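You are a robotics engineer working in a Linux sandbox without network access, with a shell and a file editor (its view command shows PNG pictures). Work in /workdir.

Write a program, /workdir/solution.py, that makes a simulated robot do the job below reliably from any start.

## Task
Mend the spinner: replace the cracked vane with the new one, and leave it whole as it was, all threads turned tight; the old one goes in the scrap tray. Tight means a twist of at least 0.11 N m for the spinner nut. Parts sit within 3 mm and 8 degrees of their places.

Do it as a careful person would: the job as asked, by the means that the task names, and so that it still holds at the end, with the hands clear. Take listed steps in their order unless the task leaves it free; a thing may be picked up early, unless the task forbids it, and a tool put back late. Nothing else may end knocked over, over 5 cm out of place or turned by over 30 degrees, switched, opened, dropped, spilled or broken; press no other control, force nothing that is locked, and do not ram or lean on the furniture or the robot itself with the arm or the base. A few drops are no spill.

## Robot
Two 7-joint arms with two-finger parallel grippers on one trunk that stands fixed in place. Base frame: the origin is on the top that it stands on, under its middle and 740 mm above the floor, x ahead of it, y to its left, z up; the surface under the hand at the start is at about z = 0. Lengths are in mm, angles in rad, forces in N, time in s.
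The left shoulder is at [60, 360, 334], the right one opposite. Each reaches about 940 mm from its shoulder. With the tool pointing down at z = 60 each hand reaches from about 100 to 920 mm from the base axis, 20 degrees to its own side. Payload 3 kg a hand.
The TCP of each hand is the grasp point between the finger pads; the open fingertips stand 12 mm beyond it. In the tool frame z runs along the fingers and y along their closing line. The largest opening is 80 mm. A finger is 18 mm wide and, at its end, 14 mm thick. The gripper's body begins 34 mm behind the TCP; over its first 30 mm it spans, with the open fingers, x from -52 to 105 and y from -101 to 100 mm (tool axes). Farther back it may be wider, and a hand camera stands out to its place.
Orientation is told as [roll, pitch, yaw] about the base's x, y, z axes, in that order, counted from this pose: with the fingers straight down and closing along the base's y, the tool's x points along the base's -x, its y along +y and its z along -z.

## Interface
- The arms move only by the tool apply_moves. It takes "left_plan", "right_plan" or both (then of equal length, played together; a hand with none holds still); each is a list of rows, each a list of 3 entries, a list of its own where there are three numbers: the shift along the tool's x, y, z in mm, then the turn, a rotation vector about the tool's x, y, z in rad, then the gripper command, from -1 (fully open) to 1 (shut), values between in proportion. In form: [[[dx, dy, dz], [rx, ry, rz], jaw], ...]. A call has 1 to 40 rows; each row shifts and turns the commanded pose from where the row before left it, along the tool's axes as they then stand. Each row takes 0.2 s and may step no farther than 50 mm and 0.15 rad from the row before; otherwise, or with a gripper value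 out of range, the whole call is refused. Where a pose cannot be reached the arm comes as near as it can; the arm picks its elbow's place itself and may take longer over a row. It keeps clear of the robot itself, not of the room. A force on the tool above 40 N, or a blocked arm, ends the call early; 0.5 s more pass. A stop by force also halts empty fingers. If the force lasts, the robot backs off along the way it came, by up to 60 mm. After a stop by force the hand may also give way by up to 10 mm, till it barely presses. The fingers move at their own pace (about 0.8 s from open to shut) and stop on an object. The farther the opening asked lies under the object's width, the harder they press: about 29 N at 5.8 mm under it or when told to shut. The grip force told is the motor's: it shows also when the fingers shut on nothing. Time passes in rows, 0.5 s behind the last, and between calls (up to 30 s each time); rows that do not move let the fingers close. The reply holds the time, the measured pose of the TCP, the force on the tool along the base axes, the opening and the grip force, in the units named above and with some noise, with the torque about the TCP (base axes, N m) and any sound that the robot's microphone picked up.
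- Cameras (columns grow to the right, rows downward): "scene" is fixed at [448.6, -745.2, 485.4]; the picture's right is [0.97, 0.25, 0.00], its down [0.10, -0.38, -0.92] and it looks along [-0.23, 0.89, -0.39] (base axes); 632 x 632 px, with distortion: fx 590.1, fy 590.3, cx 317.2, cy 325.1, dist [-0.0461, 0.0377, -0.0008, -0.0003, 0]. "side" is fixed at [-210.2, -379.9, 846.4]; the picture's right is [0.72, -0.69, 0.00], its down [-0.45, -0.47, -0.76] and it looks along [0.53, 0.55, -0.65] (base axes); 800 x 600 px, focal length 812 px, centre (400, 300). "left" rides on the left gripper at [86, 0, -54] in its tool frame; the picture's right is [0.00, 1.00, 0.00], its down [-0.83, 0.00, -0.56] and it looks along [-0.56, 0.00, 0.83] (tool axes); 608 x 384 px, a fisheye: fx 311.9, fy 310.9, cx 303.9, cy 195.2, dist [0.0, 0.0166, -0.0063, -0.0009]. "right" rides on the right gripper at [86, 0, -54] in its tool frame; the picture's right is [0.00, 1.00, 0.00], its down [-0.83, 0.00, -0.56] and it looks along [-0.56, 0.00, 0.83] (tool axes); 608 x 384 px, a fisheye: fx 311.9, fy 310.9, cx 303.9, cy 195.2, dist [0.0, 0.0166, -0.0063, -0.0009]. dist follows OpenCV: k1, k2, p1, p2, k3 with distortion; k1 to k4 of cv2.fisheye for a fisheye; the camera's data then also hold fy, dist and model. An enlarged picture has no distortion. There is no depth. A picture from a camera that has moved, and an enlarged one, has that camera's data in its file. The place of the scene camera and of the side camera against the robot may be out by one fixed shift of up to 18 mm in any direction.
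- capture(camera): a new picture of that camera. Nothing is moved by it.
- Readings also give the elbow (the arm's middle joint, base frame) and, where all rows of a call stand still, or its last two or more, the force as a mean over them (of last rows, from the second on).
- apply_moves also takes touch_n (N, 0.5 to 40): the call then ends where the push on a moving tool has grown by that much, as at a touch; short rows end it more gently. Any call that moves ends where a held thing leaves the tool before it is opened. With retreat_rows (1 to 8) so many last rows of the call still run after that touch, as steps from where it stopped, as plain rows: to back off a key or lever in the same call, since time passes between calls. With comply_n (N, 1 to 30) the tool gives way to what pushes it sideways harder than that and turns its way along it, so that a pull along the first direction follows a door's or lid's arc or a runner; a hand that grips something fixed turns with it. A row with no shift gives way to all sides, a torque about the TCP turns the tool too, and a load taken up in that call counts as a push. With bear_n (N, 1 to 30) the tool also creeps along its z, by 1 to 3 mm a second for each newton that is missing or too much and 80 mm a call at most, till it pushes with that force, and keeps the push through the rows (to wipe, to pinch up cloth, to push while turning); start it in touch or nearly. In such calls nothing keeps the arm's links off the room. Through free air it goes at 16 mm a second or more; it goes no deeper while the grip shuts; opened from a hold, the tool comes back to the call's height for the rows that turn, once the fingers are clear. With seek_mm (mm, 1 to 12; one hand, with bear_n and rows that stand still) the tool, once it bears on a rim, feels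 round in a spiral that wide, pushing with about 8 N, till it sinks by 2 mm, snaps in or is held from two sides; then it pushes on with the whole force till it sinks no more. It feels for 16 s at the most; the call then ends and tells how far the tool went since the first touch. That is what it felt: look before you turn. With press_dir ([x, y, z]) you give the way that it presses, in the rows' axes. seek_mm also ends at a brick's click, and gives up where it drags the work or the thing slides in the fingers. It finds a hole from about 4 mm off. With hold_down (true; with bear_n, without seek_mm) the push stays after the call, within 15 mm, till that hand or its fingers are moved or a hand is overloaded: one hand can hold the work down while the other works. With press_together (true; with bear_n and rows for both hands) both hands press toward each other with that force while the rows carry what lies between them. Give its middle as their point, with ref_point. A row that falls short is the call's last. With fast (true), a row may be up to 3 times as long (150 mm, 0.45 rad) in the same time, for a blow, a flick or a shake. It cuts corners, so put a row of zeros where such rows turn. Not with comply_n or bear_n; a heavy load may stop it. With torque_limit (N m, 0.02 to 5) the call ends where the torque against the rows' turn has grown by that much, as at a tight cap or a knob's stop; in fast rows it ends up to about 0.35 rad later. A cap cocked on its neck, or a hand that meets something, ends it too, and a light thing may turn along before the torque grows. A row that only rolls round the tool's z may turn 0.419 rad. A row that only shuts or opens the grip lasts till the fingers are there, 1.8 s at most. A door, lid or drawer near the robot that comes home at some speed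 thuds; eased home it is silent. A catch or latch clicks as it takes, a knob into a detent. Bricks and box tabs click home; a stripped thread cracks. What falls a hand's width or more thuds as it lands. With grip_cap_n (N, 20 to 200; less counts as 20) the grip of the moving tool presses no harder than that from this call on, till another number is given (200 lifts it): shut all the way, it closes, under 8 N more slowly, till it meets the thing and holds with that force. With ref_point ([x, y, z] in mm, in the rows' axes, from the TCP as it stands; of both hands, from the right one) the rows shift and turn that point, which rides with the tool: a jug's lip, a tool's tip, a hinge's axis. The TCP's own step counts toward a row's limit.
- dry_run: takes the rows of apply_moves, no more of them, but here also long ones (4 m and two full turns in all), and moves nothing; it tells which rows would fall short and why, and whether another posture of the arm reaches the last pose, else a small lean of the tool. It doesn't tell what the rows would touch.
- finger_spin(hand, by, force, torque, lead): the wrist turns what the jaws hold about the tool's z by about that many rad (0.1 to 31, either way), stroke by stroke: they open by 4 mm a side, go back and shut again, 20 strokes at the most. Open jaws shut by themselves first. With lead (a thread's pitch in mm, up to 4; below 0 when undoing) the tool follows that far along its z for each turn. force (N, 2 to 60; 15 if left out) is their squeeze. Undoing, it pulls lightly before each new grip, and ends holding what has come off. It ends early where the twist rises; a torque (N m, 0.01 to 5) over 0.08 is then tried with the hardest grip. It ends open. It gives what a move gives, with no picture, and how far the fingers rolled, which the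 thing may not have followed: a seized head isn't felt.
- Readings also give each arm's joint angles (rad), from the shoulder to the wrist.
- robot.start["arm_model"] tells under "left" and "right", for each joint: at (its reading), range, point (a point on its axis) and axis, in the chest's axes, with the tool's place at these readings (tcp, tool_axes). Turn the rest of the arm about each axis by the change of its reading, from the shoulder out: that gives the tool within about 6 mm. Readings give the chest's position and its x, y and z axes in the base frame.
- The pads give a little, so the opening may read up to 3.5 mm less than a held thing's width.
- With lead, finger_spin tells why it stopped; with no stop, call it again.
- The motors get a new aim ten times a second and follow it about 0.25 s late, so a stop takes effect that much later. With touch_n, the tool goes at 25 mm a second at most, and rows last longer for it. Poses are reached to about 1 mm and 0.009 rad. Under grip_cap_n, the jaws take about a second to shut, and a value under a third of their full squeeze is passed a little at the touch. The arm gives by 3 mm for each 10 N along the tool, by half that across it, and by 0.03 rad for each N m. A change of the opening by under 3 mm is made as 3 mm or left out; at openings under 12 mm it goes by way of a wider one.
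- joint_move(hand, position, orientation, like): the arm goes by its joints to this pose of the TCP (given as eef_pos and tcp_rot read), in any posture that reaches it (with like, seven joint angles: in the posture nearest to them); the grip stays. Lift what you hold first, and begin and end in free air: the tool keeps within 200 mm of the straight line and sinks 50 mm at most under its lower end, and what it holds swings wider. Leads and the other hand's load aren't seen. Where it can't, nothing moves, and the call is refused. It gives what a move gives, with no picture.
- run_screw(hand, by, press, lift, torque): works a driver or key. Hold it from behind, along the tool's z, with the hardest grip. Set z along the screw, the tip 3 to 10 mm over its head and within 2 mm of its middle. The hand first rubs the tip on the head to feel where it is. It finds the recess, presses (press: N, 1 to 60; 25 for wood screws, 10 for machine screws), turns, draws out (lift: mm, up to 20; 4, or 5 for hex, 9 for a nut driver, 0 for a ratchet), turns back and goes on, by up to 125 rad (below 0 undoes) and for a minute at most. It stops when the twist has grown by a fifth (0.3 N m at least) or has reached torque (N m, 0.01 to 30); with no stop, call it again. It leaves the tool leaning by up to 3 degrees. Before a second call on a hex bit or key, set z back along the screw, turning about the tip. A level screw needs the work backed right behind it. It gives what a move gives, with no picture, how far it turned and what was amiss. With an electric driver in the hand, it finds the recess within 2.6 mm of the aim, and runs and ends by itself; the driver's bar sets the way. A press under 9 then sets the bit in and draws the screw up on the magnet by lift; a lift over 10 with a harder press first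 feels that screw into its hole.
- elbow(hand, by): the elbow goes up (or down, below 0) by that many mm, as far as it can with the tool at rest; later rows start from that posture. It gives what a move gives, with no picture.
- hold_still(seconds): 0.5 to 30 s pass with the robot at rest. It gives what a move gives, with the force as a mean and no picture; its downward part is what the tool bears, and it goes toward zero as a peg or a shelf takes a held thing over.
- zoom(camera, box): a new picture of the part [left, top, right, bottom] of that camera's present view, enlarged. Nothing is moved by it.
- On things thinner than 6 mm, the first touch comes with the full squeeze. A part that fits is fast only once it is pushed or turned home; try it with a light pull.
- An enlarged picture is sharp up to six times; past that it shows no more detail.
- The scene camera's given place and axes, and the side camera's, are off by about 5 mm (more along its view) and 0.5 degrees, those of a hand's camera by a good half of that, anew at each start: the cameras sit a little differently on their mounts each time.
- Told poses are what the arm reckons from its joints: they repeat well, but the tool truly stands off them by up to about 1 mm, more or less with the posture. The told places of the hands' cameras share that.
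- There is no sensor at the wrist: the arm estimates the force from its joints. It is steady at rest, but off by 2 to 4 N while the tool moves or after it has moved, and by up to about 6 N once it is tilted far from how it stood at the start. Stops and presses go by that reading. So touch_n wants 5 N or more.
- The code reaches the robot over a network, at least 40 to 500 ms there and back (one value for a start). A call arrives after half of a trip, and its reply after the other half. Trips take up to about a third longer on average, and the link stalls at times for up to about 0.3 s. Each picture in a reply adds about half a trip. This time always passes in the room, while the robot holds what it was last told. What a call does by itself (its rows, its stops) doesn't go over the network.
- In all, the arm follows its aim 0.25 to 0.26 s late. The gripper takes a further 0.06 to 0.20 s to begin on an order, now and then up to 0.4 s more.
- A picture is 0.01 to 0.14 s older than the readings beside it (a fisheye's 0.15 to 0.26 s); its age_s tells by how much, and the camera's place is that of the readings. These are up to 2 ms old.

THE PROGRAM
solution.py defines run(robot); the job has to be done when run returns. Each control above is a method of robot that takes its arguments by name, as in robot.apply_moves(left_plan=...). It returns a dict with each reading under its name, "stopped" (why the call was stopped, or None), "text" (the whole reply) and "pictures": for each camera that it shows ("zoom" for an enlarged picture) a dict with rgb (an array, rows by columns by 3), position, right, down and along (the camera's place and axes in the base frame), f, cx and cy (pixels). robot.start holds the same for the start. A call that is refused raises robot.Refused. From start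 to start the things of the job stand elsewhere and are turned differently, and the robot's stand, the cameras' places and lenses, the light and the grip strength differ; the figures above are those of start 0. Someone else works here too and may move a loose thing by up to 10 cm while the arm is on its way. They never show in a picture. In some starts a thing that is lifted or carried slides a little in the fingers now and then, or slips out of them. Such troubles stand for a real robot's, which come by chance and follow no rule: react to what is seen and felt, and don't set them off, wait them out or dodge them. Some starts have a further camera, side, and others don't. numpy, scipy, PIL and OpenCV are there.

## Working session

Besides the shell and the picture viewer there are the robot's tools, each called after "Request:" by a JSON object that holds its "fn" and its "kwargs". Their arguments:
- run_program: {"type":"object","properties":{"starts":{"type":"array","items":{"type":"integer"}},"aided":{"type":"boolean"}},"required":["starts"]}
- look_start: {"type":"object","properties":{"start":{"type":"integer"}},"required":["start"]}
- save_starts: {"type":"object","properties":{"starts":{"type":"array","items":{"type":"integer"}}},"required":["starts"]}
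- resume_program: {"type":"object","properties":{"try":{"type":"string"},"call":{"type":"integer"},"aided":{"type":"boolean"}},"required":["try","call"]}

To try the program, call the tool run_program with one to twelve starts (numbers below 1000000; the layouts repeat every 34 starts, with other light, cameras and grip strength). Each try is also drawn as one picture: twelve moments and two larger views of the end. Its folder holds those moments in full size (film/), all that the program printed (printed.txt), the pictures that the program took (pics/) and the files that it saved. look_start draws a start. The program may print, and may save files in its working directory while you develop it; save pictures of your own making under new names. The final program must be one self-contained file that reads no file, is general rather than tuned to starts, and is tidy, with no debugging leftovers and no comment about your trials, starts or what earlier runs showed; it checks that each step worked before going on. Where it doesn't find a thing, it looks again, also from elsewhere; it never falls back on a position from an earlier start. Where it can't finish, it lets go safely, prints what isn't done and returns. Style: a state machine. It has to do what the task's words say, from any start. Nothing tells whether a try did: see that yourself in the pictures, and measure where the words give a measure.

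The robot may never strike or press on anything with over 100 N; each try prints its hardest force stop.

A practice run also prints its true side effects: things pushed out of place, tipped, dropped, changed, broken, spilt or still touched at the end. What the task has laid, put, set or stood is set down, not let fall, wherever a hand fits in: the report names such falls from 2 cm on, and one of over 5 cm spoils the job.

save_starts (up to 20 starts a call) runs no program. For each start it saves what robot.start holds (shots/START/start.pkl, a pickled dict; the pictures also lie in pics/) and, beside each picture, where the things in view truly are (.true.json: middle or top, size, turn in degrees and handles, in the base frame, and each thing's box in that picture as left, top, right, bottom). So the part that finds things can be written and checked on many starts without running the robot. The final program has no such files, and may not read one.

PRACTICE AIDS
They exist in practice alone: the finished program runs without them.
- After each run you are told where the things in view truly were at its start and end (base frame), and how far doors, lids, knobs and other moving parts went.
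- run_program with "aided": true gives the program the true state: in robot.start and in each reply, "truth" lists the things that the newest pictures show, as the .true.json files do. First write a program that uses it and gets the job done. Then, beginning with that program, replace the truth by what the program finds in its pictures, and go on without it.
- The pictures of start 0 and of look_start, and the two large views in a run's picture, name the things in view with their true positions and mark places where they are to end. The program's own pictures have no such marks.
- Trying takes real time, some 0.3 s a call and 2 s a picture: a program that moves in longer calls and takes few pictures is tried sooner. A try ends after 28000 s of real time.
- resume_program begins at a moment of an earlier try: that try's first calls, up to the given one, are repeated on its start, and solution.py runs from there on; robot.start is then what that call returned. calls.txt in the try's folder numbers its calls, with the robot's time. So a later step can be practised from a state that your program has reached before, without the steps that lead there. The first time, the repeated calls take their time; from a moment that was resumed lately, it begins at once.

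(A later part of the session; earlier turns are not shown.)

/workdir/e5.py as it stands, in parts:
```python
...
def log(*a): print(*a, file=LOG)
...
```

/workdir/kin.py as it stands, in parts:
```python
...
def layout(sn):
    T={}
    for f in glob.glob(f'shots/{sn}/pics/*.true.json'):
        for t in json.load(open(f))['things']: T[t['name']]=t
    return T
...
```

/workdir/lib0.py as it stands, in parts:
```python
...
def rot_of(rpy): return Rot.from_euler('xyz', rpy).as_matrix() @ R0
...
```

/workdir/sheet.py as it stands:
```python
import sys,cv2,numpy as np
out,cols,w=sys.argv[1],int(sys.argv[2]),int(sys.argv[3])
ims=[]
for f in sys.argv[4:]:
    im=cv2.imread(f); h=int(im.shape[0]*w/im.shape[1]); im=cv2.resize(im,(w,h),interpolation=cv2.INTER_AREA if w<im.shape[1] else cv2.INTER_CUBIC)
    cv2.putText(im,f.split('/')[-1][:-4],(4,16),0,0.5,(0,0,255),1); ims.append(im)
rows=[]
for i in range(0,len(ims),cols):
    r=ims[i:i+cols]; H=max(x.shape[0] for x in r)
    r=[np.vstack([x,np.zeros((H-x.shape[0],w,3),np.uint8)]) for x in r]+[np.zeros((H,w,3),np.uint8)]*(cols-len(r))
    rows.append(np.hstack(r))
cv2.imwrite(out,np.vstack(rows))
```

```bash
cd /workdir && python3 - <<'E'
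import re
L=open('runs/009_start0/log.txt').read().split('\n')
for l in L[-26:]:
    print(re.sub(r"'head pan[^\]]*\]'",'',l)[:260])
E
ls runs/009_start0 runs/009_start2; cat runs/009_start2/printed.txt | tail -30
```

```text
 77.8 down     [ -0.7  -0.3 224.1] [-0.002, -0.002, -1.806] [-0.8, -1.6, -1.3] 0.08 24.3 28.9 -3.232 [] [('foot', [259.0, 123.0, 108.0], -61.0, 0), ('nut', [259.0, 123.0, 214.0], -1.0, 0)]
 79.0 down     [ -0.7  -0.3 224.1] [-0.003, -0.002, -1.806] [-0.7, -3.3, 2.7] 0.15 24.3 29.2 -3.232 [] [('foot', [259.0, 123.0, 108.0], -61.0, 0), ('nut', [259.0, 123.0, 214.0], -1.0, 0)]
   look [('foot', [259.0, 123.0, 108.0], -61.0, 0), ('nut', [259.0, 123.0, 214.0], -1.0, 0)]
 86.1 do       [-4.000e-01 -2.000e-01  2.231e+02] [0.002, -0.005, -1.803] [-1.5, 1.2, 2.1] 0.13 24.3 29.5 -3.227 [] [('foot', [259.0, 123.0, 108.0], -61.0, 0), ('nut', [259.0, 123.0, 213.0], 76.0, 0)]
 92.9 do       [-5.000e-01 -1.000e-01  2.214e+02] [-0.002, 0.003, -1.803] [-1.7, 0.2, 0.9] 0.06 24.3 28.7 -3.229 [] [('foot', [259.0, 123.0, 108.0], -61.0, 0), ('nut', [259.0, 123.0, 212.0], 152.0, 0)]
100.0 do       [-5.000e-01  1.000e-01  2.202e+02] [-0.002, 0.0, -1.805] [1.5, 0.9, 1.1] -0.01 24.3 29.2 -3.222 [] [('foot', [259.0, 123.0, 108.0], -61.0, 0), ('nut', [259.0, 123.0, 211.0], -135.0, 0)]
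106.6 do       [-6.000e-01 -1.000e-01  2.192e+02] [-0.003, 0.002, -1.799] [0.3, -0.8, 1.1] 0.07 24.7 29.4 -3.227 [] [('foot', [259.0, 123.0, 108.0], -61.0, 0), ('nut', [259.0, 123.0, 210.0], -61.0, 0)]
113.2 do       [-4.000e-01 -2.000e-01  2.179e+02] [0.0, 0.002, -1.805] [-0.6, -1.2, 0.6] 0.0 25.1 29.2 -3.215 [] [('foot', [259.0, 123.0, 108.0], -61.0, 0), ('nut', [259.0, 123.0, 210.0], 15.0, 0)]
119.7 do       [-5.000e-01  1.000e-01  2.167e+02] [-0.005, 0.002, -1.805] [0.5, -0.7, 1.2] 0.03 25.1 28.6 -3.217 [] [('foot', [259.0, 123.0, 108.0], -61.0, 0), ('nut', [259.0, 123.0, 209.0], 91.0, 0)]
126.3 do       [-5.000e-01 -2.000e-01  2.153e+02] [0.0, -0.002, -1.805] [-2.1, 0.9, 0.4] 0.1 25.1 29.2 -3.208 [] [('foot', [259.0, 124.0, 108.0], -61.0, 0), ('nut', [259.0, 124.0, 208.0], 166.0, 0)]
   look [('foot', [259.0, 124.0, 108.0], -61.0, 0), ('nut', [259.0, 124.0, 208.0], 166.0, 0)]
131.0 tighten  [-5.000e-01  1.000e-01  2.152e+02] [0.002, -0.004, -2.601] [-1.4, -0.7, 2.0] 0.09 25.1 28.9 -2.423 [] [('foot', [260.0, 124.0, 108.0], -61.0, 0), ('nut', [260.0, 124.0, 208.0], 120.0, 0)]
136.3 tighten  [-7.00e-01  2.00e-01  2.15e+02] [0.004, 0.0, 2.88] [2.9, 0.2, -0.4] 0.09 25.1 29.0 -1.625 [] [('foot', [259.0, 124.0, 108.0], -61.0, 0), ('nut', [259.0, 124.0, 208.0], 74.0, 0)]
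141.3 tighten  [ 0.000e+00 -2.000e-01  2.149e+02] [0.003, 0.004, 2.08] [1.4, 0.6, -3.8] 0.12 25.1 29.1 -0.834 [] [('foot', [260.0, 123.0, 108.0], -62.0, 0), ('nut', [260.0, 123.0, 208.0], 28.0, 0)]
145.8 tighten  [-2.000e-01 -6.000e-01  2.149e+02] [0.005, 0.004, 1.49] [-0.4, -0.8, 0.9] -0.15 25.1 29.0 -0.257 ['stopped in row 16 (right hand): the torque grew by the amount asked; the commanded pose is now the measured one'] [('foot', [260.0, 123.0, 108.0],
   look [('foot', [260.0, 123.0, 108.0], -68.0, 0), ('nut', [260.0, 123.0, 208.0], -5.0, 0)]
147.9 more     [-2.000e-01 -6.000e-01  2.149e+02] [0.007, 0.003, 1.47] [2.2, -1.2, 3.9] 0.17 25.1 29.0 -0.237 [] [('foot', [260.0, 123.0, 108.0], -68.0, 0), ('nut', [260.0, 123.0, 208.0], -7.0, 0)]
149.0 more     [-2.000e-01 -6.000e-01  2.149e+02] [0.007, 0.002, 1.44] [1.8, -0.2, 3.3] 0.23 25.1 29.3 -0.209 [] [('foot', [260.0, 123.0, 108.0], -68.0, 0), ('nut', [260.0, 123.0, 208.0], -8.0, 0)]
150.2 more     [-2.000e-01 -6.000e-01  2.149e+02] [0.007, 0.002, 1.41] [2.3, -2.0, 3.8] 0.27 25.1 29.2 -0.182 [] [('foot', [260.0, 123.0, 108.0], -68.0, 0), ('nut', [260.0, 123.0, 208.0], -10.0, 0)]
151.3 more     [-2.000e-01 -4.000e-01  2.149e+02] [0.007, 0.001, 1.38] [0.8, 0.1, 2.6] 0.21 25.1 29.0 -0.15 [] [('foot', [260.0, 123.0, 108.0], -68.0, 0), ('nut', [260.0, 123.0, 208.0], -11.0, 0)]
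152.5 more     [-1.000e-01 -1.000e-01  2.148e+02] [0.004, 0.0, 1.352] [0.6, 1.3, 3.1] 0.26 25.1 28.5 -0.119 [] [('foot', [260.0, 123.0, 108.0], -68.0, 0), ('nut', [260.0, 123.0, 208.0], -11.0, 0)]
153.7 more     [-1.000e-01 -1.000e-01  2.147e+02] [0.002, 0.0, 1.323] [1.9, 0.4, 1.9] 0.29 25.1 29.0 -0.087 [] [('foot', [260.0, 123.0, 108.0], -68.0, 0), ('nut', [260.0, 123.0, 208.0], -11.0, 0)]
154.8 more     [-1.000e-01 -3.000e-01  2.146e+02] [0.005, 0.002, 1.292] [0.1, -1.2, 1.7] 0.11 25.1 29.1 -0.059 [] [('foot', [260.0, 123.0, 108.0], -68.0, 0), ('nut', [260.0, 123.0, 208.0], -11.0, 0)]
156.0 more     [-1.000e-01 -1.000e-01  2.146e+02] [0.002, 0.0, 1.258] [0.1, -0.2, 1.9] 0.18 25.1 29.6 -0.023 [] [('foot', [260.0, 123.0, 108.0], -68.0, 0), ('nut', [260.0, 123.0, 208.0], -11.0, 0)]
   look [('foot', [260.0, 123.0, 108.0], -68.0, 0), ('nut', [260.0, 123.0, 208.0], -11.0, 0)]

runs/009_start0:
calls.txt
film
film.png
log.txt
n0.pkl
n0.png
n1.pkl
n1.png
n2.pkl
n2.png
n3.pkl
n3.png
n4.pkl
n4.png
n5.pkl
n5.png
n6.pkl
n6.png
pics
printed.txt
solution.py

runs/009_start2:
calls.txt
film
film.png
log.txt
n0.pkl
n0.png
n1.pkl
n1.png
n2.pkl
n2.png
n3.pkl
n3.png
n4.pkl
n4.png
n5.pkl
n5.png
n6.pkl
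n6.png
pics
printed.txt
solution.py
```

```bash
cd /workdir && for d in runs/00[4-7]*; do echo == $d; grep -i -E "spin|twist|rolled" $d/printed.txt | cut -c1-700 | head -12; done; cat runs/007_start0/calls.txt | head -40
```

```text
== runs/004_start0
== runs/005_start0
[('spinner foot', [260.0, 123.0, 108.0], -63.0, 0), ('red vane', [260.0, 123.0, 62.0], -63.0, 0), ('vane spacer', [260.0, 123.0, 89.0], -63.0, 0), ('new vane', [314.0, 359.0, 29.0], -87.0, 0), ('vane spacer', [260.0, 123.0, 143.0], -63.0, 0), ('green vane', [260.0, 123.0, 170.0], -63.0, 0), ('thrust washer', [260.0, 123.0, 194.0], -63.0, 0), ('spinner nut', [260.0, 123.0, 208.0], -63.0, 0), ('cracked vane', [260.0, 123.0, 116.0], -63.0, 0), ('vane board', [313.0, 359.0, 12.0], -88.0, 0), ('spinner leaflet', [571.0, 103.0, 133.0], -88.0, 0)]
[('spinner foot', [260.0, 123.0, 108.0], -63.0, 0), ('red vane', [260.0, 123.0, 62.0], -63.0, 0), ('vane spacer', [260.0, 123.0, 89.0], -63.0, 0), ('new vane', [314.0, 359.0, 29.0], -87.0, 0), ('vane spacer', [260.0, 123.0, 143.0], -63.0, 0), ('green vane', [260.0, 123.0, 170.0], -63.0, 0), ('thrust washer', [260.0, 123.0, 194.0], -63.0, 0), ('spinner nut', [260.0, 123.0, 208.0], -63.0, 0), ('cracked vane', [260.0, 123.0, 116.0], -63.0, 0), ('vane board', [313.0, 359.0, 12.0], -88.0, 0), ('spinner leaflet', [571.0, 103.0, 133.0], -88.0, 0)]
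fingers rolled: -16.057
[('spinner foot', [260.0, 123.0, 108.0], -63.0, 0), ('red vane', [260.0, 123.0, 62.0], -63.0, 0), ('vane spacer', [260.0, 123.0, 89.0], -63.0, 0), ('new vane', [314.0, 359.0, 29.0], -87.0, 0), ('vane spacer', [260.0, 123.0, 143.0], -63.0, 0), ('green vane', [260.0, 123.0, 170.0], -63.0, 0), ('thrust washer', [260.0, 123.0, 194.0], -63.0, 0), ('spinner nut', [260.0, 123.0, 210.0], 136.0, 0), ('cracked vane', [260.0, 123.0, 116.0], -63.0, 0), ('vane board', [313.0, 359.0, 12.0], -88.0, 0), ('spinner leaflet', [571.0, 103.0, 133.0], -88.0, 0)]
fingers rolled: -15.708
[('spinner foot', [260.0, 123.0, 108.0], -63.0, 0), ('red vane', [260.0, 123.0, 62.0], -63.0, 0), ('vane spacer', [260.0, 123.0, 89.0], -63.0, 0), ('new vane', [314.0, 359.0, 29.0], -87.0, 0), ('vane spacer', [260.0, 123.0, 143.0], -63.0, 0), ('green vane', [260.0, 123.0, 170.0], -63.0, 0), ('thrust washer', [260.0, 123.0, 194.0], -63.0, 0), ('spinner nut', [260.0, 123.0, 213.0], -41.0, 0), ('cracked vane', [260.0, 123.0, 116.0], -63.0, 0), ('vane board', [313.0, 359.0, 12.0], -88.0, 0), ('spinner leaflet', [571.0, 103.0, 133.0], -88.0, 0)]
fingers rolled: -9.425
[('spinner foot', [260.0, 123.0, 108.0], -63.0, 0), ('red vane', [260.0, 123.0, 62.0], -63.0, 0), ('vane spacer', [260.0, 123.0, 89.0], -63.0, 0), ('new vane', [314.0, 359.0, 29.0], -87.0, 0), ('vane spacer', [260.0, 123.0, 143.0], -63.0, 0), ('green vane', [260.0, 123.0, 170.0], -63.0, 0), ('thrust washer', [260.0, 123.0, 194.0], -63.0, 0), ('spinner nut', [260.0, 123.0, 219.0], 140.0, 1), ('cracked vane', [260.0, 123.0, 116.0], -63.0, 0), ('vane board', [313.0, 359.0, 12.0], -88.0, 0), ('spinner leaflet', [571.0, 103.0, 133.0], -88.0, 0)]
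== runs/006_start0
== runs/007_start0
  79.5 r spin       p [260.3, 121.7, 217.5] a [-0.003, 0.012, -1.798] F [1.9, -0.1, 0.2] o 39.5 0.1 q [0.45, 0.1, 0.73, 2.3, -0.09, 0.76, -3.25] ['fingers rolled: -15.882', 'strokes: 6']
 153.2 r spin       p [260.5, 122.2, 219.6] a [-0.019, 0.018, -1.801] F [2.1, -1.8, -0.6] o 38.4 0.0 q [0.4, 0.1, 0.77, 2.3, -0.07, 0.76, -3.26] ['fingers rolled: -15.708', 'strokes: 6']
 222.4 r spin       p [260.4, 122.0, 221.1] a [-0.002, -0.025, 2.557] F [2.1, -0.3, -1.1] o 38.0 0.0 q [0.51, 0.09, 0.66, 2.29, -0.04, 0.77, -1.35] ['fingers rolled: -10.647', 'strokes: 6']
 253.7 r spin       p [259.7, 121.2, 221.6] a [-0.002, -0.024, 2.59] F [0.8, 0.1, 0.4] o 39.1 0.1 q [0.51, 0.09, 0.67, 2.3, -0.04, 0.78, -1.39] ['fingers rolled: -2.478', 'strokes: 4', 'stopped: it turns too hard, or the strokes slip, at about 0.40 N m']
 289.7 r spin       p [255.3, 110.3, 230.6] a [-0.016, -0.009, -1.763] F [1.0, 1.0, -1.4] o 24.3 18.4 q [0.45, 0.04, 0.73, 2.32, -0.02, 0.81, -3.34] ['fingers rolled: -8.203', 'strokes: 4', 'stopped: it has come off its thread and is still held']
        moved spinner foot [256.0, 114.0, 108.0] -13.0 0
        moved spinner nut [255.0, 114.0, 233.0] -172.0 2
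        moved spinner nut [378.0, -559.0, 368.0] -88.0 2
1 1.6 s apply_moves
2 3.7 s apply_moves
3 3.8 s capture
4 3.9 s zoom
5 6.9 s apply_moves
6 7.2 s capture
7 7.3 s zoom
8 8.1 s apply_moves
9 8.8 s apply_moves
10 10.8 s apply_moves
11 10.8 s capture
12 10.9 s zoom
13 11.7 s apply_moves
14 12.4 s apply_moves
15 14.0 s apply_moves
16 14.1 s capture
17 79.5 s finger_spin
18 153.2 s finger_spin
19 222.4 s finger_spin
20 253.7 s finger_spin
21 289.7 s finger_spin
22 290.8 s apply_moves
23 290.9 s capture
24 290.9 s zoom
25 299.7 s apply_moves
26 300.4 s apply_moves
27 304.4 s apply_moves
28 304.4 s capture
29 304.5 s zoom
30 305.3 s apply_moves
31 306.1 s apply_moves
32 308.4 s apply_moves
33 308.5 s capture
```

View /workdir/runs/009_start0/film.png

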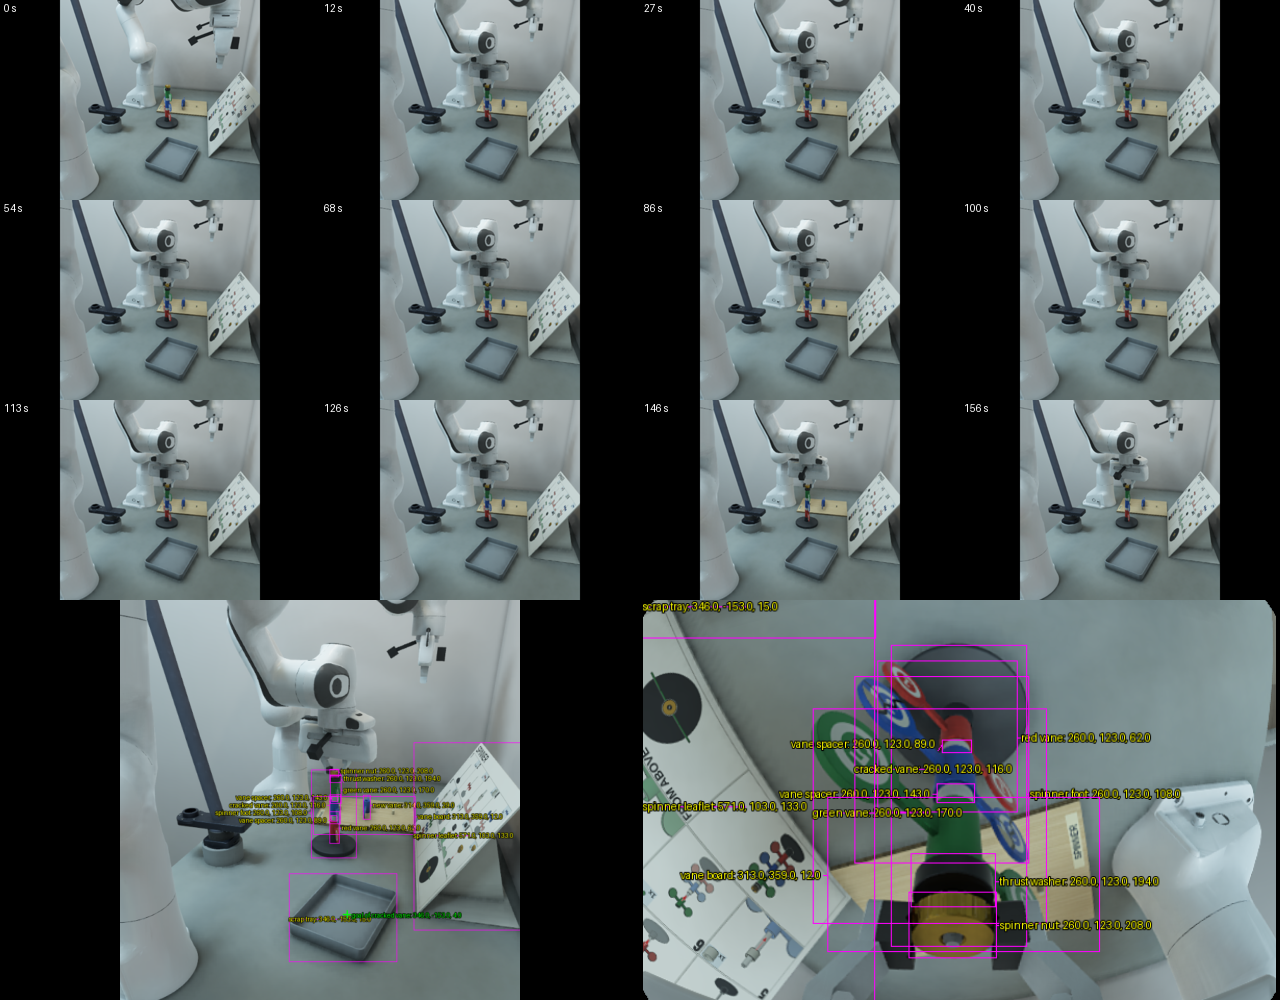

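```bash
cd /workdir && ls runs/004_start0 runs/007_start0 my; python3 sheet.py my/s1.png 3 520 shots/{0,3,5,8,13,21}/pics/000_left.png
```

```text
my:
a.png
h_back.png
h_back_f.png
h_back_f2.png
h_side.png
sheet_scene0.png
sheet_scene1.png
sheet_side0.png
sheet_side1.png

runs/004_start0:
calls.txt
film
film.png
h_back.pkl
h_back.png
h_back_f.pkl
h_back_f.png
h_back_f2.pkl
h_back_f2.png
h_side.pkl
h_side.png
own.pkl
own.png
own_z.pkl
own_z.png
own_z2.pkl
own_z2.png
pics
printed.txt
solution.py
st1.pkl
st2.pkl

runs/007_start0:
calls.txt
d00_survey.pkl
d01_hover_nut.pkl
d02_at_nut.pkl
d03_shut_nut.pkl
d04_held_nut.pkl
d05_hover_washer.pkl
film
film.png
pics
printed.txt
solution.py
```

View /workdir/my/s1.png

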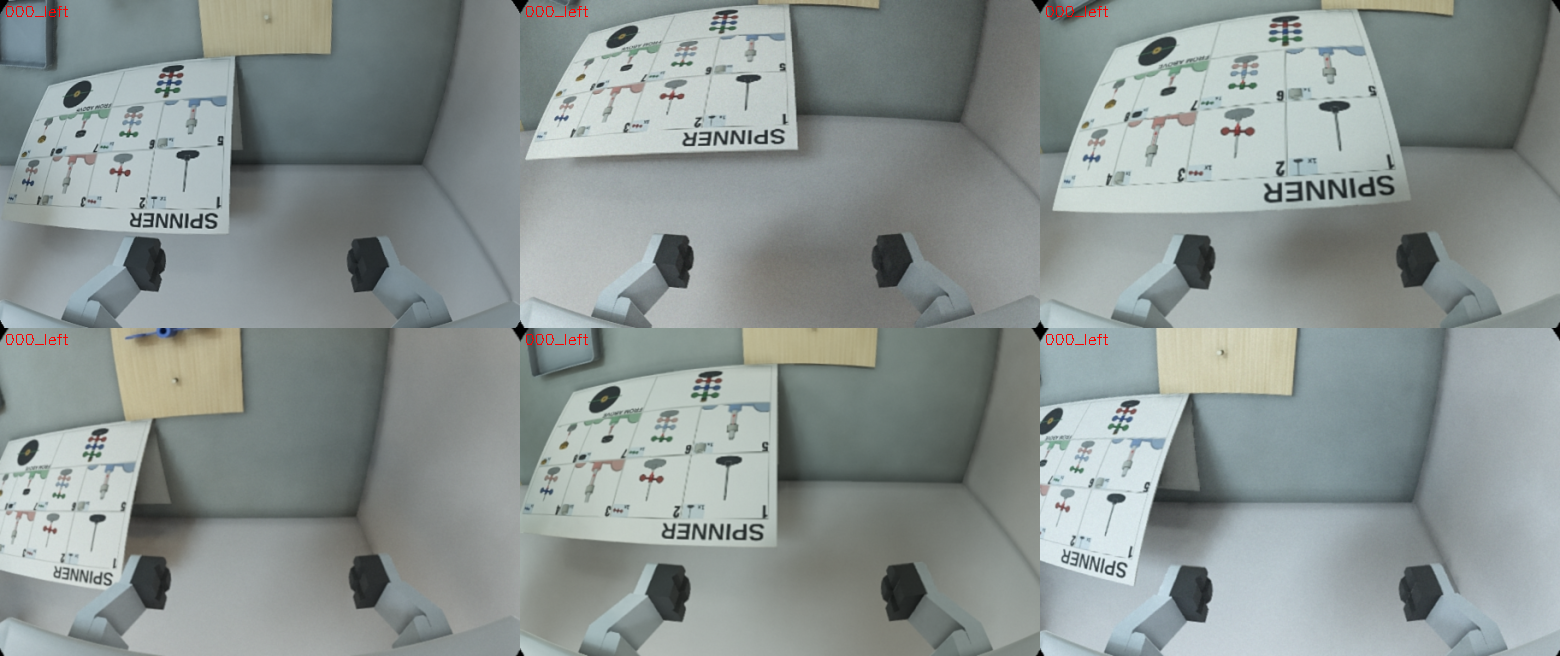

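```bash
cd /workdir && python3 sheet.py my/s1.png 3 520 runs/004_start0/own.png runs/004_start0/own_z.png runs/004_start0/own_z2.png runs/004_start0/h_back_f.png runs/004_start0/h_back_f2.png runs/009_start0/n0.png; cat e2.py | head -40; python3 - <<'E'
import pickle, numpy as np
from lib0 import *
for s in range(24):
    d=pickle.load(open(f'shots/{s}/start.pkl','rb'))
    for h in ('left',):
        p=d['pictures'][h]; R=rot_of(d[h+'_tcp_rot']); 
        print(s,h,(R.T@(np.array(p['position'])-d[h+'_eef_pos'])).round(1),(R.T@p['along']).round(3),(R.T@p['right']).round(3),p['f'],p['fy'],p['cx'],p['cy'],p['rgb'].shape,d[h+'_opening'], list(d['pictures']))
E
```

```text
def run(robot):
    b = Bot(robot)
    def zoom(cam, P, half, name):
        pic = robot.capture(camera=cam)['pictures'][cam]
        u, v = project(pic, P)[0]
        r = robot.zoom(camera=cam, box=[int(u-half), int(v-half), int(u+half), int(v+half)])
        save(name, r['pictures']['zoom'])
    # tool y along the scene camera's view
    C = robot.start['pictures']['scene']['position']
    P = np.array([380, -300, 300.])
    d = P - C; yaw = np.arctan2(d[1], d[0]) - np.pi/2
    b.go('right', P + [0,0,100], down(yaw))
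    P = np.array([380, -300, 400.])
    import pickle
    pickle.dump({k:v for k,v in b.last.items() if k!='pictures'}, open('st1.pkl','wb'))
    b.go('right', [380,-300,300], down(yaw))
    pickle.dump({k:v for k,v in b.last.items() if k!='pictures'}, open('st1.pkl','wb'))
    zoom('scene', [380,-300,380], 150, 'h_side')
    b.go('right', [380,-300,300], down(yaw-np.pi/2))
    pickle.dump({k:v for k,v in b.last.items() if k!='pictures'}, open('st2.pkl','wb'))
    zoom('scene', [380,-300,380], 150, 'h_back')
    zoom('scene', [380,-300,315], 70, 'h_back_f')
    b.go('right', [380,-300,300], down(yaw-np.pi/2), jaw=0.5, still=5)
    zoom('scene', [380,-300,315], 70, 'h_back_f2')
    r = robot.capture(camera='right'); save('own', r['pictures']['right'])
    save('own_z', robot.zoom(camera='right', box=[230,240,380,380])['pictures']['zoom'])
    b.go('right', [380,-300,300], down(yaw), jaw=-1, still=5)
    save('own_z2', robot.zoom(camera='right', box=[120,260,220,360])['pictures']['zoom'])
0 left [ 86.7  -0.2 -54.7] [-0.562 -0.003  0.827] [-0.001  1.     0.002] 311.9 310.9 303.9 195.2 (384, 608, 3) 80.2 ['scene', 'right', 'left', 'side']
1 left [ 85.8  -0.1 -54.6] [-0.564  0.004  0.826] [ 0.002  1.    -0.003] 311.9 310.9 303.9 195.2 (384, 608, 3) 80.0 ['scene', 'right', 'left', 'side']
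2 left [ 85.9   0.  -54.7] [-0.562 -0.     0.827] [-0.  1.  0.] 311.9 310.9 303.9 195.2 (384, 608, 3) 79.9 ['scene', 'right', 'left', 'side']
3 left [ 86.6  -0.4 -54.7] [-0.561  0.001  0.828] [ 0.001  1.    -0.   ] 311.9 310.9 303.9 195.2 (384, 608, 3) 80.0 ['scene', 'right', 'left', 'side']
4 left [ 86.1   0.4 -54.2] [-0.561 -0.     0.828] [-0.  1.  0.] 311.9 310.9 303.9 195.2 (384, 608, 3) 80.0 ['scene', 'right', 'left', 'side']
5 left [ 85.7   0.6 -54.6] [-0.561 -0.001  0.828] [-0.001  1.     0.001] 311.9 310.9 303.9 195.2 (384, 608, 3) 80.0 ['scene', 'right', 'left', 'side']
6 left [ 86.    0.3 -54.5] [-0.563 -0.001  0.827] [-0.     1.     0.002] 311.9 310.9 303.9 195.2 (384, 608, 3) 80.0 ['scene', 'right', 'left', 'side']
7 left [ 86.2   0.4 -54.6] [-0.563  0.     0.827] [0.002 1.    0.001] 311.9 310.9 303.9 195.2 (384, 608, 3) 80.0 ['scene', 'right', 'left', 'side']
8 left [ 86.4   0.3 -54.7] [-0.563  0.001  0.826] [-0.001  1.    -0.001] 311.9 310.9 303.9 195.2 (384, 608, 3) 80.0 ['scene', 'right', 'left', 'side']
9 left [ 86.8   0.6 -54.5] [-0.564  0.     0.826] [0.001 1.    0.   ] 311.9 310.9 303.9 195.2 (384, 608, 3) 80.0 ['scene', 'right', 'left', 'side']
10 left [ 85.6  -0.2 -54.7] [-0.56  -0.001  0.828] [-0.     1.     0.001] 311.9 310.9 303.9 195.2 (384, 608, 3) 79.9 ['scene', 'right', 'left', 'side']
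11 left [ 86.2  -0.6 -54.9] [-0.561  0.001  0.828] [-0.001  1.    -0.002] 311.9 310.9 303.9 195.2 (384, 608, 3) 79.9 ['scene', 'right', 'left', 'side']
12 left [ 86.8   0.2 -54.7] [-0.562  0.002  0.827] [ 0.     1.    -0.002] 311.9 310.9 303.9 195.2 (384, 608, 3) 80.0 ['scene', 'right', 'left', 'side']
13 left [ 86.7   0.3 -54.7] [-0.563 -0.002  0.826] [-0.001  1.     0.001] 311.9 310.9 303.9 195.2 (384, 608, 3) 79.9 ['scene', 'right', 'left', 'side']
14 left [ 86.2   0.5 -54.7] [-0.563  0.001  0.827] [ 0.     1.    -0.001] 311.9 310.9 303.9 195.2 (384, 608, 3) 79.9 ['scene', 'right', 'left', 'side']
15 left [ 86.2   0.5 -54.7] [-0.562 -0.     0.827] [-0.  1.  0.] 311.9 310.9 303.9 195.2 (384, 608, 3) 80.2 ['scene', 'right', 'left', 'side']
16 left [ 85.8   0.  -54.6] [-0.563  0.     0.827] [-0.001  1.    -0.001] 311.9 310.9 303.9 195.2 (384, 608, 3) 80.0 ['scene', 'right', 'left', 'side']
17 left [ 86.2  -0.2 -54.7] [-0.563 -0.001  0.826] [0.001 1.    0.002] 311.9 310.9 303.9 195.2 (384, 608, 3) 80.1 ['scene', 'right', 'left', 'side']
18 left [ 86.6  -0.5 -54.5] [-0.563 -0.001  0.826] [-0.001  1.     0.001] 311.9 310.9 303.9 195.2 (384, 608, 3) 80.0 ['scene', 'right', 'left', 'side']
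19 left [ 85.7   0.4 -54.7] [-0.562 -0.     0.827] [-0.002  1.    -0.001] 311.9 310.9 303.9 195.2 (384, 608, 3) 80.2 ['scene', 'right', 'left', 'side']
20 left [ 86.5  -0.3 -54.5] [-0.562  0.001  0.827] [-0.001  1.    -0.001] 311.9 310.9 303.9 195.2 (384, 608, 3) 80.1 ['scene', 'right', 'left', 'side']
21 left [ 85.8   0.2 -54.6] [-0.563  0.002  0.826] [ 0.002  1.    -0.001] 311.9 310.9 303.9 195.2 (384, 608, 3) 80.0 ['scene', 'right', 'left', 'side']
22 left [ 86.4  -0.5 -54.6] [-0.561  0.     0.828] [0.001 1.    0.   ] 311.9 310.9 303.9 195.2 (384, 608, 3) 79.9 ['scene', 'right', 'left', 'side']
23 left [ 86.   -0.3 -54.9] [-0.562  0.     0.827] [ 0.001  1.    -0.   ] 311.9 310.9 303.9 195.2 (384, 608, 3) 80.1 ['scene', 'right', 'left', 'side']
```

View /workdir/my/s1.png

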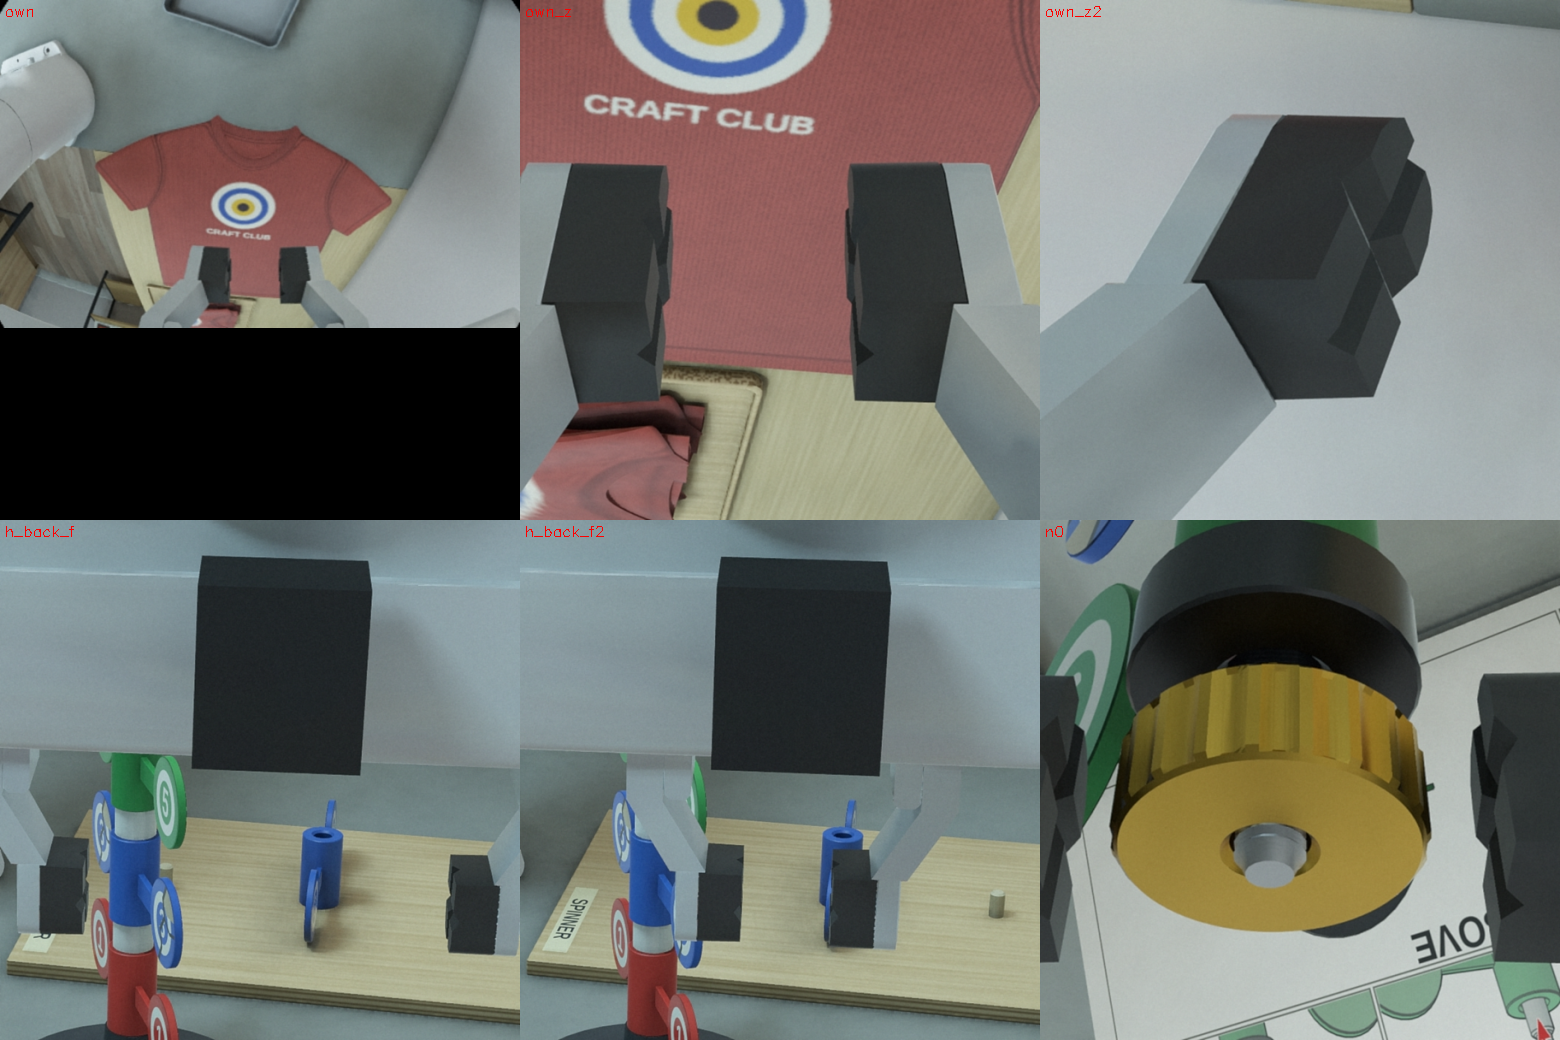

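```bash
cd /workdir && python3 - <<'E'
from kin import *
for s in range(24):
    T=layout(s)
    g=lambda n:(T[n].get('centre'),T[n].get('yaw')) if n in T else None
    print(s,g('spinner foot'),g('vane board'),g('scrap tray'),g('spinner leaflet'))
T=layout(0)
for n in T: print(n,{k:v for k,v in T[n].items() if k!='box'})
print(set(n for s in range(24) for n in layout(s)))
E
python3 sheet.py my/s1.png 3 520 shots/{0,7,12}/pics/000_scene.png shots/{0,7,12}/pics/000_side.png
```

```text
0 ([260.0, 123.0, 108.0], -63.0) ([313.0, 359.0, 12.0], -88.0) ([346.0, -153.0, 15.0], -104.0) ([571.0, 103.0, 133.0], -88.0)
1 ([141.0, 106.0, 108.0], -147.0) None None ([553.0, 69.0, 133.0], -91.0)
2 ([240.0, 89.0, 108.0], -108.0) ([322.0, 350.0, 12.0], -90.0) None ([569.0, 84.0, 133.0], -90.0)
3 ([299.0, 27.0, 108.0], -114.0) None None ([574.0, 64.0, 133.0], -89.0)
4 ([204.0, 71.0, 108.0], -126.0) None ([344.0, -210.0, 15.0], -79.0) ([568.0, 89.0, 133.0], -89.0)
5 ([204.0, 32.0, 108.0], -112.0) None None ([561.0, 78.0, 133.0], -86.0)
6 ([200.0, 71.0, 108.0], -107.0) None ([317.0, -212.0, 15.0], -99.0) ([563.0, 63.0, 133.0], -85.0)
7 ([240.0, 86.0, 108.0], -97.0) None ([318.0, -193.0, 15.0], -97.0) ([568.0, 59.0, 133.0], -88.0)
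8 ([176.0, 124.0, 108.0], -113.0) ([312.0, 335.0, 12.0], -89.0) None ([563.0, 74.0, 133.0], -89.0)
9 ([299.0, 78.0, 108.0], -41.0) None None ([549.0, 86.0, 133.0], -94.0)
10 ([281.0, 0.0, 108.0], -146.0) ([313.0, 354.0, 12.0], -90.0) None ([558.0, 87.0, 133.0], -90.0)
11 ([227.0, 20.0, 108.0], -28.0) None None ([565.0, 45.0, 133.0], -94.0)
12 ([126.0, 30.0, 108.0], -86.0) None None ([570.0, 59.0, 133.0], -88.0)
13 ([221.0, 78.0, 108.0], -89.0) ([314.0, 310.0, 12.0], -89.0) None ([565.0, 48.0, 133.0], -89.0)
14 ([254.0, 28.0, 108.0], -115.0) None None ([549.0, 48.0, 133.0], -98.0)
15 ([345.0, 107.0, 108.0], -53.0) ([306.0, 339.0, 12.0], -88.0) ([342.0, -209.0, 15.0], -87.0) ([561.0, 80.0, 133.0], -88.0)
16 ([242.0, 113.0, 108.0], -84.0) None None ([572.0, 57.0, 133.0], -87.0)
17 ([353.0, 11.0, 108.0], -48.0) None ([306.0, -220.0, 15.0], -95.0) ([567.0, 13.0, 133.0], -88.0)
18 ([202.0, 34.0, 108.0], -51.0) None ([322.0, -193.0, 15.0], -97.0) ([545.0, 66.0, 133.0], -90.0)
19 ([310.0, -6.0, 108.0], -83.0) ([315.0, 278.0, 12.0], -90.0) ([347.0, -235.0, 15.0], -94.0) ([563.0, 14.0, 133.0], -90.0)
20 ([329.0, 115.0, 108.0], -53.0) ([341.0, 396.0, 12.0], -97.0) None ([552.0, 101.0, 133.0], -97.0)
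21 ([184.0, 100.0, 108.0], -55.0) ([331.0, 354.0, 12.0], -94.0) None ([556.0, 70.0, 133.0], -95.0)
22 ([206.0, 109.0, 108.0], -118.0) ([335.0, 345.0, 12.0], -95.0) None ([555.0, 57.0, 133.0], -96.0)
23 ([185.0, 23.0, 108.0], -116.0) None None ([563.0, 97.0, 133.0], -88.0)
spinner foot {'name': 'spinner foot', 'centre': [260.0, 123.0, 108.0], 'size': [120.0, 120.0, 217.0], 'yaw': -63.0, 'tilt': 0, 'foot_top_z': [0.0, 217.0]}
red vane {'name': 'red vane', 'centre': [260.0, 123.0, 62.0], 'size': [142.0, 21.0, 40.0], 'yaw': -63.0, 'tilt': 0, 'foot_top_z': [42.0, 82.0]}
vane spacer {'name': 'vane spacer', 'centre': [260.0, 123.0, 143.0], 'size': [18.0, 17.0, 14.0], 'yaw': -63.0, 'tilt': 0, 'foot_top_z': [136.0, 150.0]}
new vane {'name': 'new vane', 'centre': [314.0, 359.0, 29.0], 'size': [142.0, 21.0, 40.0], 'yaw': -87.0, 'tilt': 0, 'foot_top_z': [9.0, 49.0]}
green vane {'name': 'green vane', 'centre': [260.0, 123.0, 170.0], 'size': [142.0, 21.0, 40.0], 'yaw': -63.0, 'tilt': 0, 'foot_top_z': [150.0, 190.0]}
thrust washer {'name': 'thrust washer', 'centre': [260.0, 123.0, 194.0], 'size': [28.0, 27.0, 9.0], 'yaw': -63.0, 'tilt': 0, 'foot_top_z': [190.0, 199.0]}
spinner nut {'name': 'spinner nut', 'centre': [260.0, 123.0, 208.0], 'size': [26.0, 25.0, 14.0], 'yaw': -63.0, 'tilt': 0, 'foot_top_z': [201.0, 215.0]}
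cracked vane {'name': 'cracked vane', 'centre': [260.0, 123.0, 116.0], 'size': [142.0, 21.0, 40.0], 'yaw': -63.0, 'tilt': 0, 'foot_top_z': [96.0, 136.0]}
scrap {'name': 'scrap', 'top': [346.0, -153.0, 4.0], 'size': [184.0, 144.0], 'yaw': -104.0}
spinner leaflet {'name': 'spinner leaflet', 'centre': [571.0, 103.0, 133.0], 'size': [420.0, 193.0, 265.0], 'yaw': -88.0, 'tilt': 0, 'foot_top_z': [0.0, 265.0]}
scrap tray {'name': 'scrap tray', 'centre': [346.0, -153.0, 15.0], 'size': [190.0, 150.0, 30.0], 'yaw': -104.0, 'tilt': 0, 'foot_top_z': [0.0, 30.0]}
vane board {'name': 'vane board', 'centre': [313.0, 359.0, 12.0], 'size': [220.0, 300.0, 23.0], 'yaw': -88.0, 'tilt': 0, 'foot_top_z': [0.0, 23.0]}
{'red vane', 'vane spacer', 'cracked vane', 'spinner nut', 'green vane', 'scrap tray', 'spinner foot', 'new vane', 'scrap', 'spinner leaflet', 'vane board', 'thrust washer'}
```

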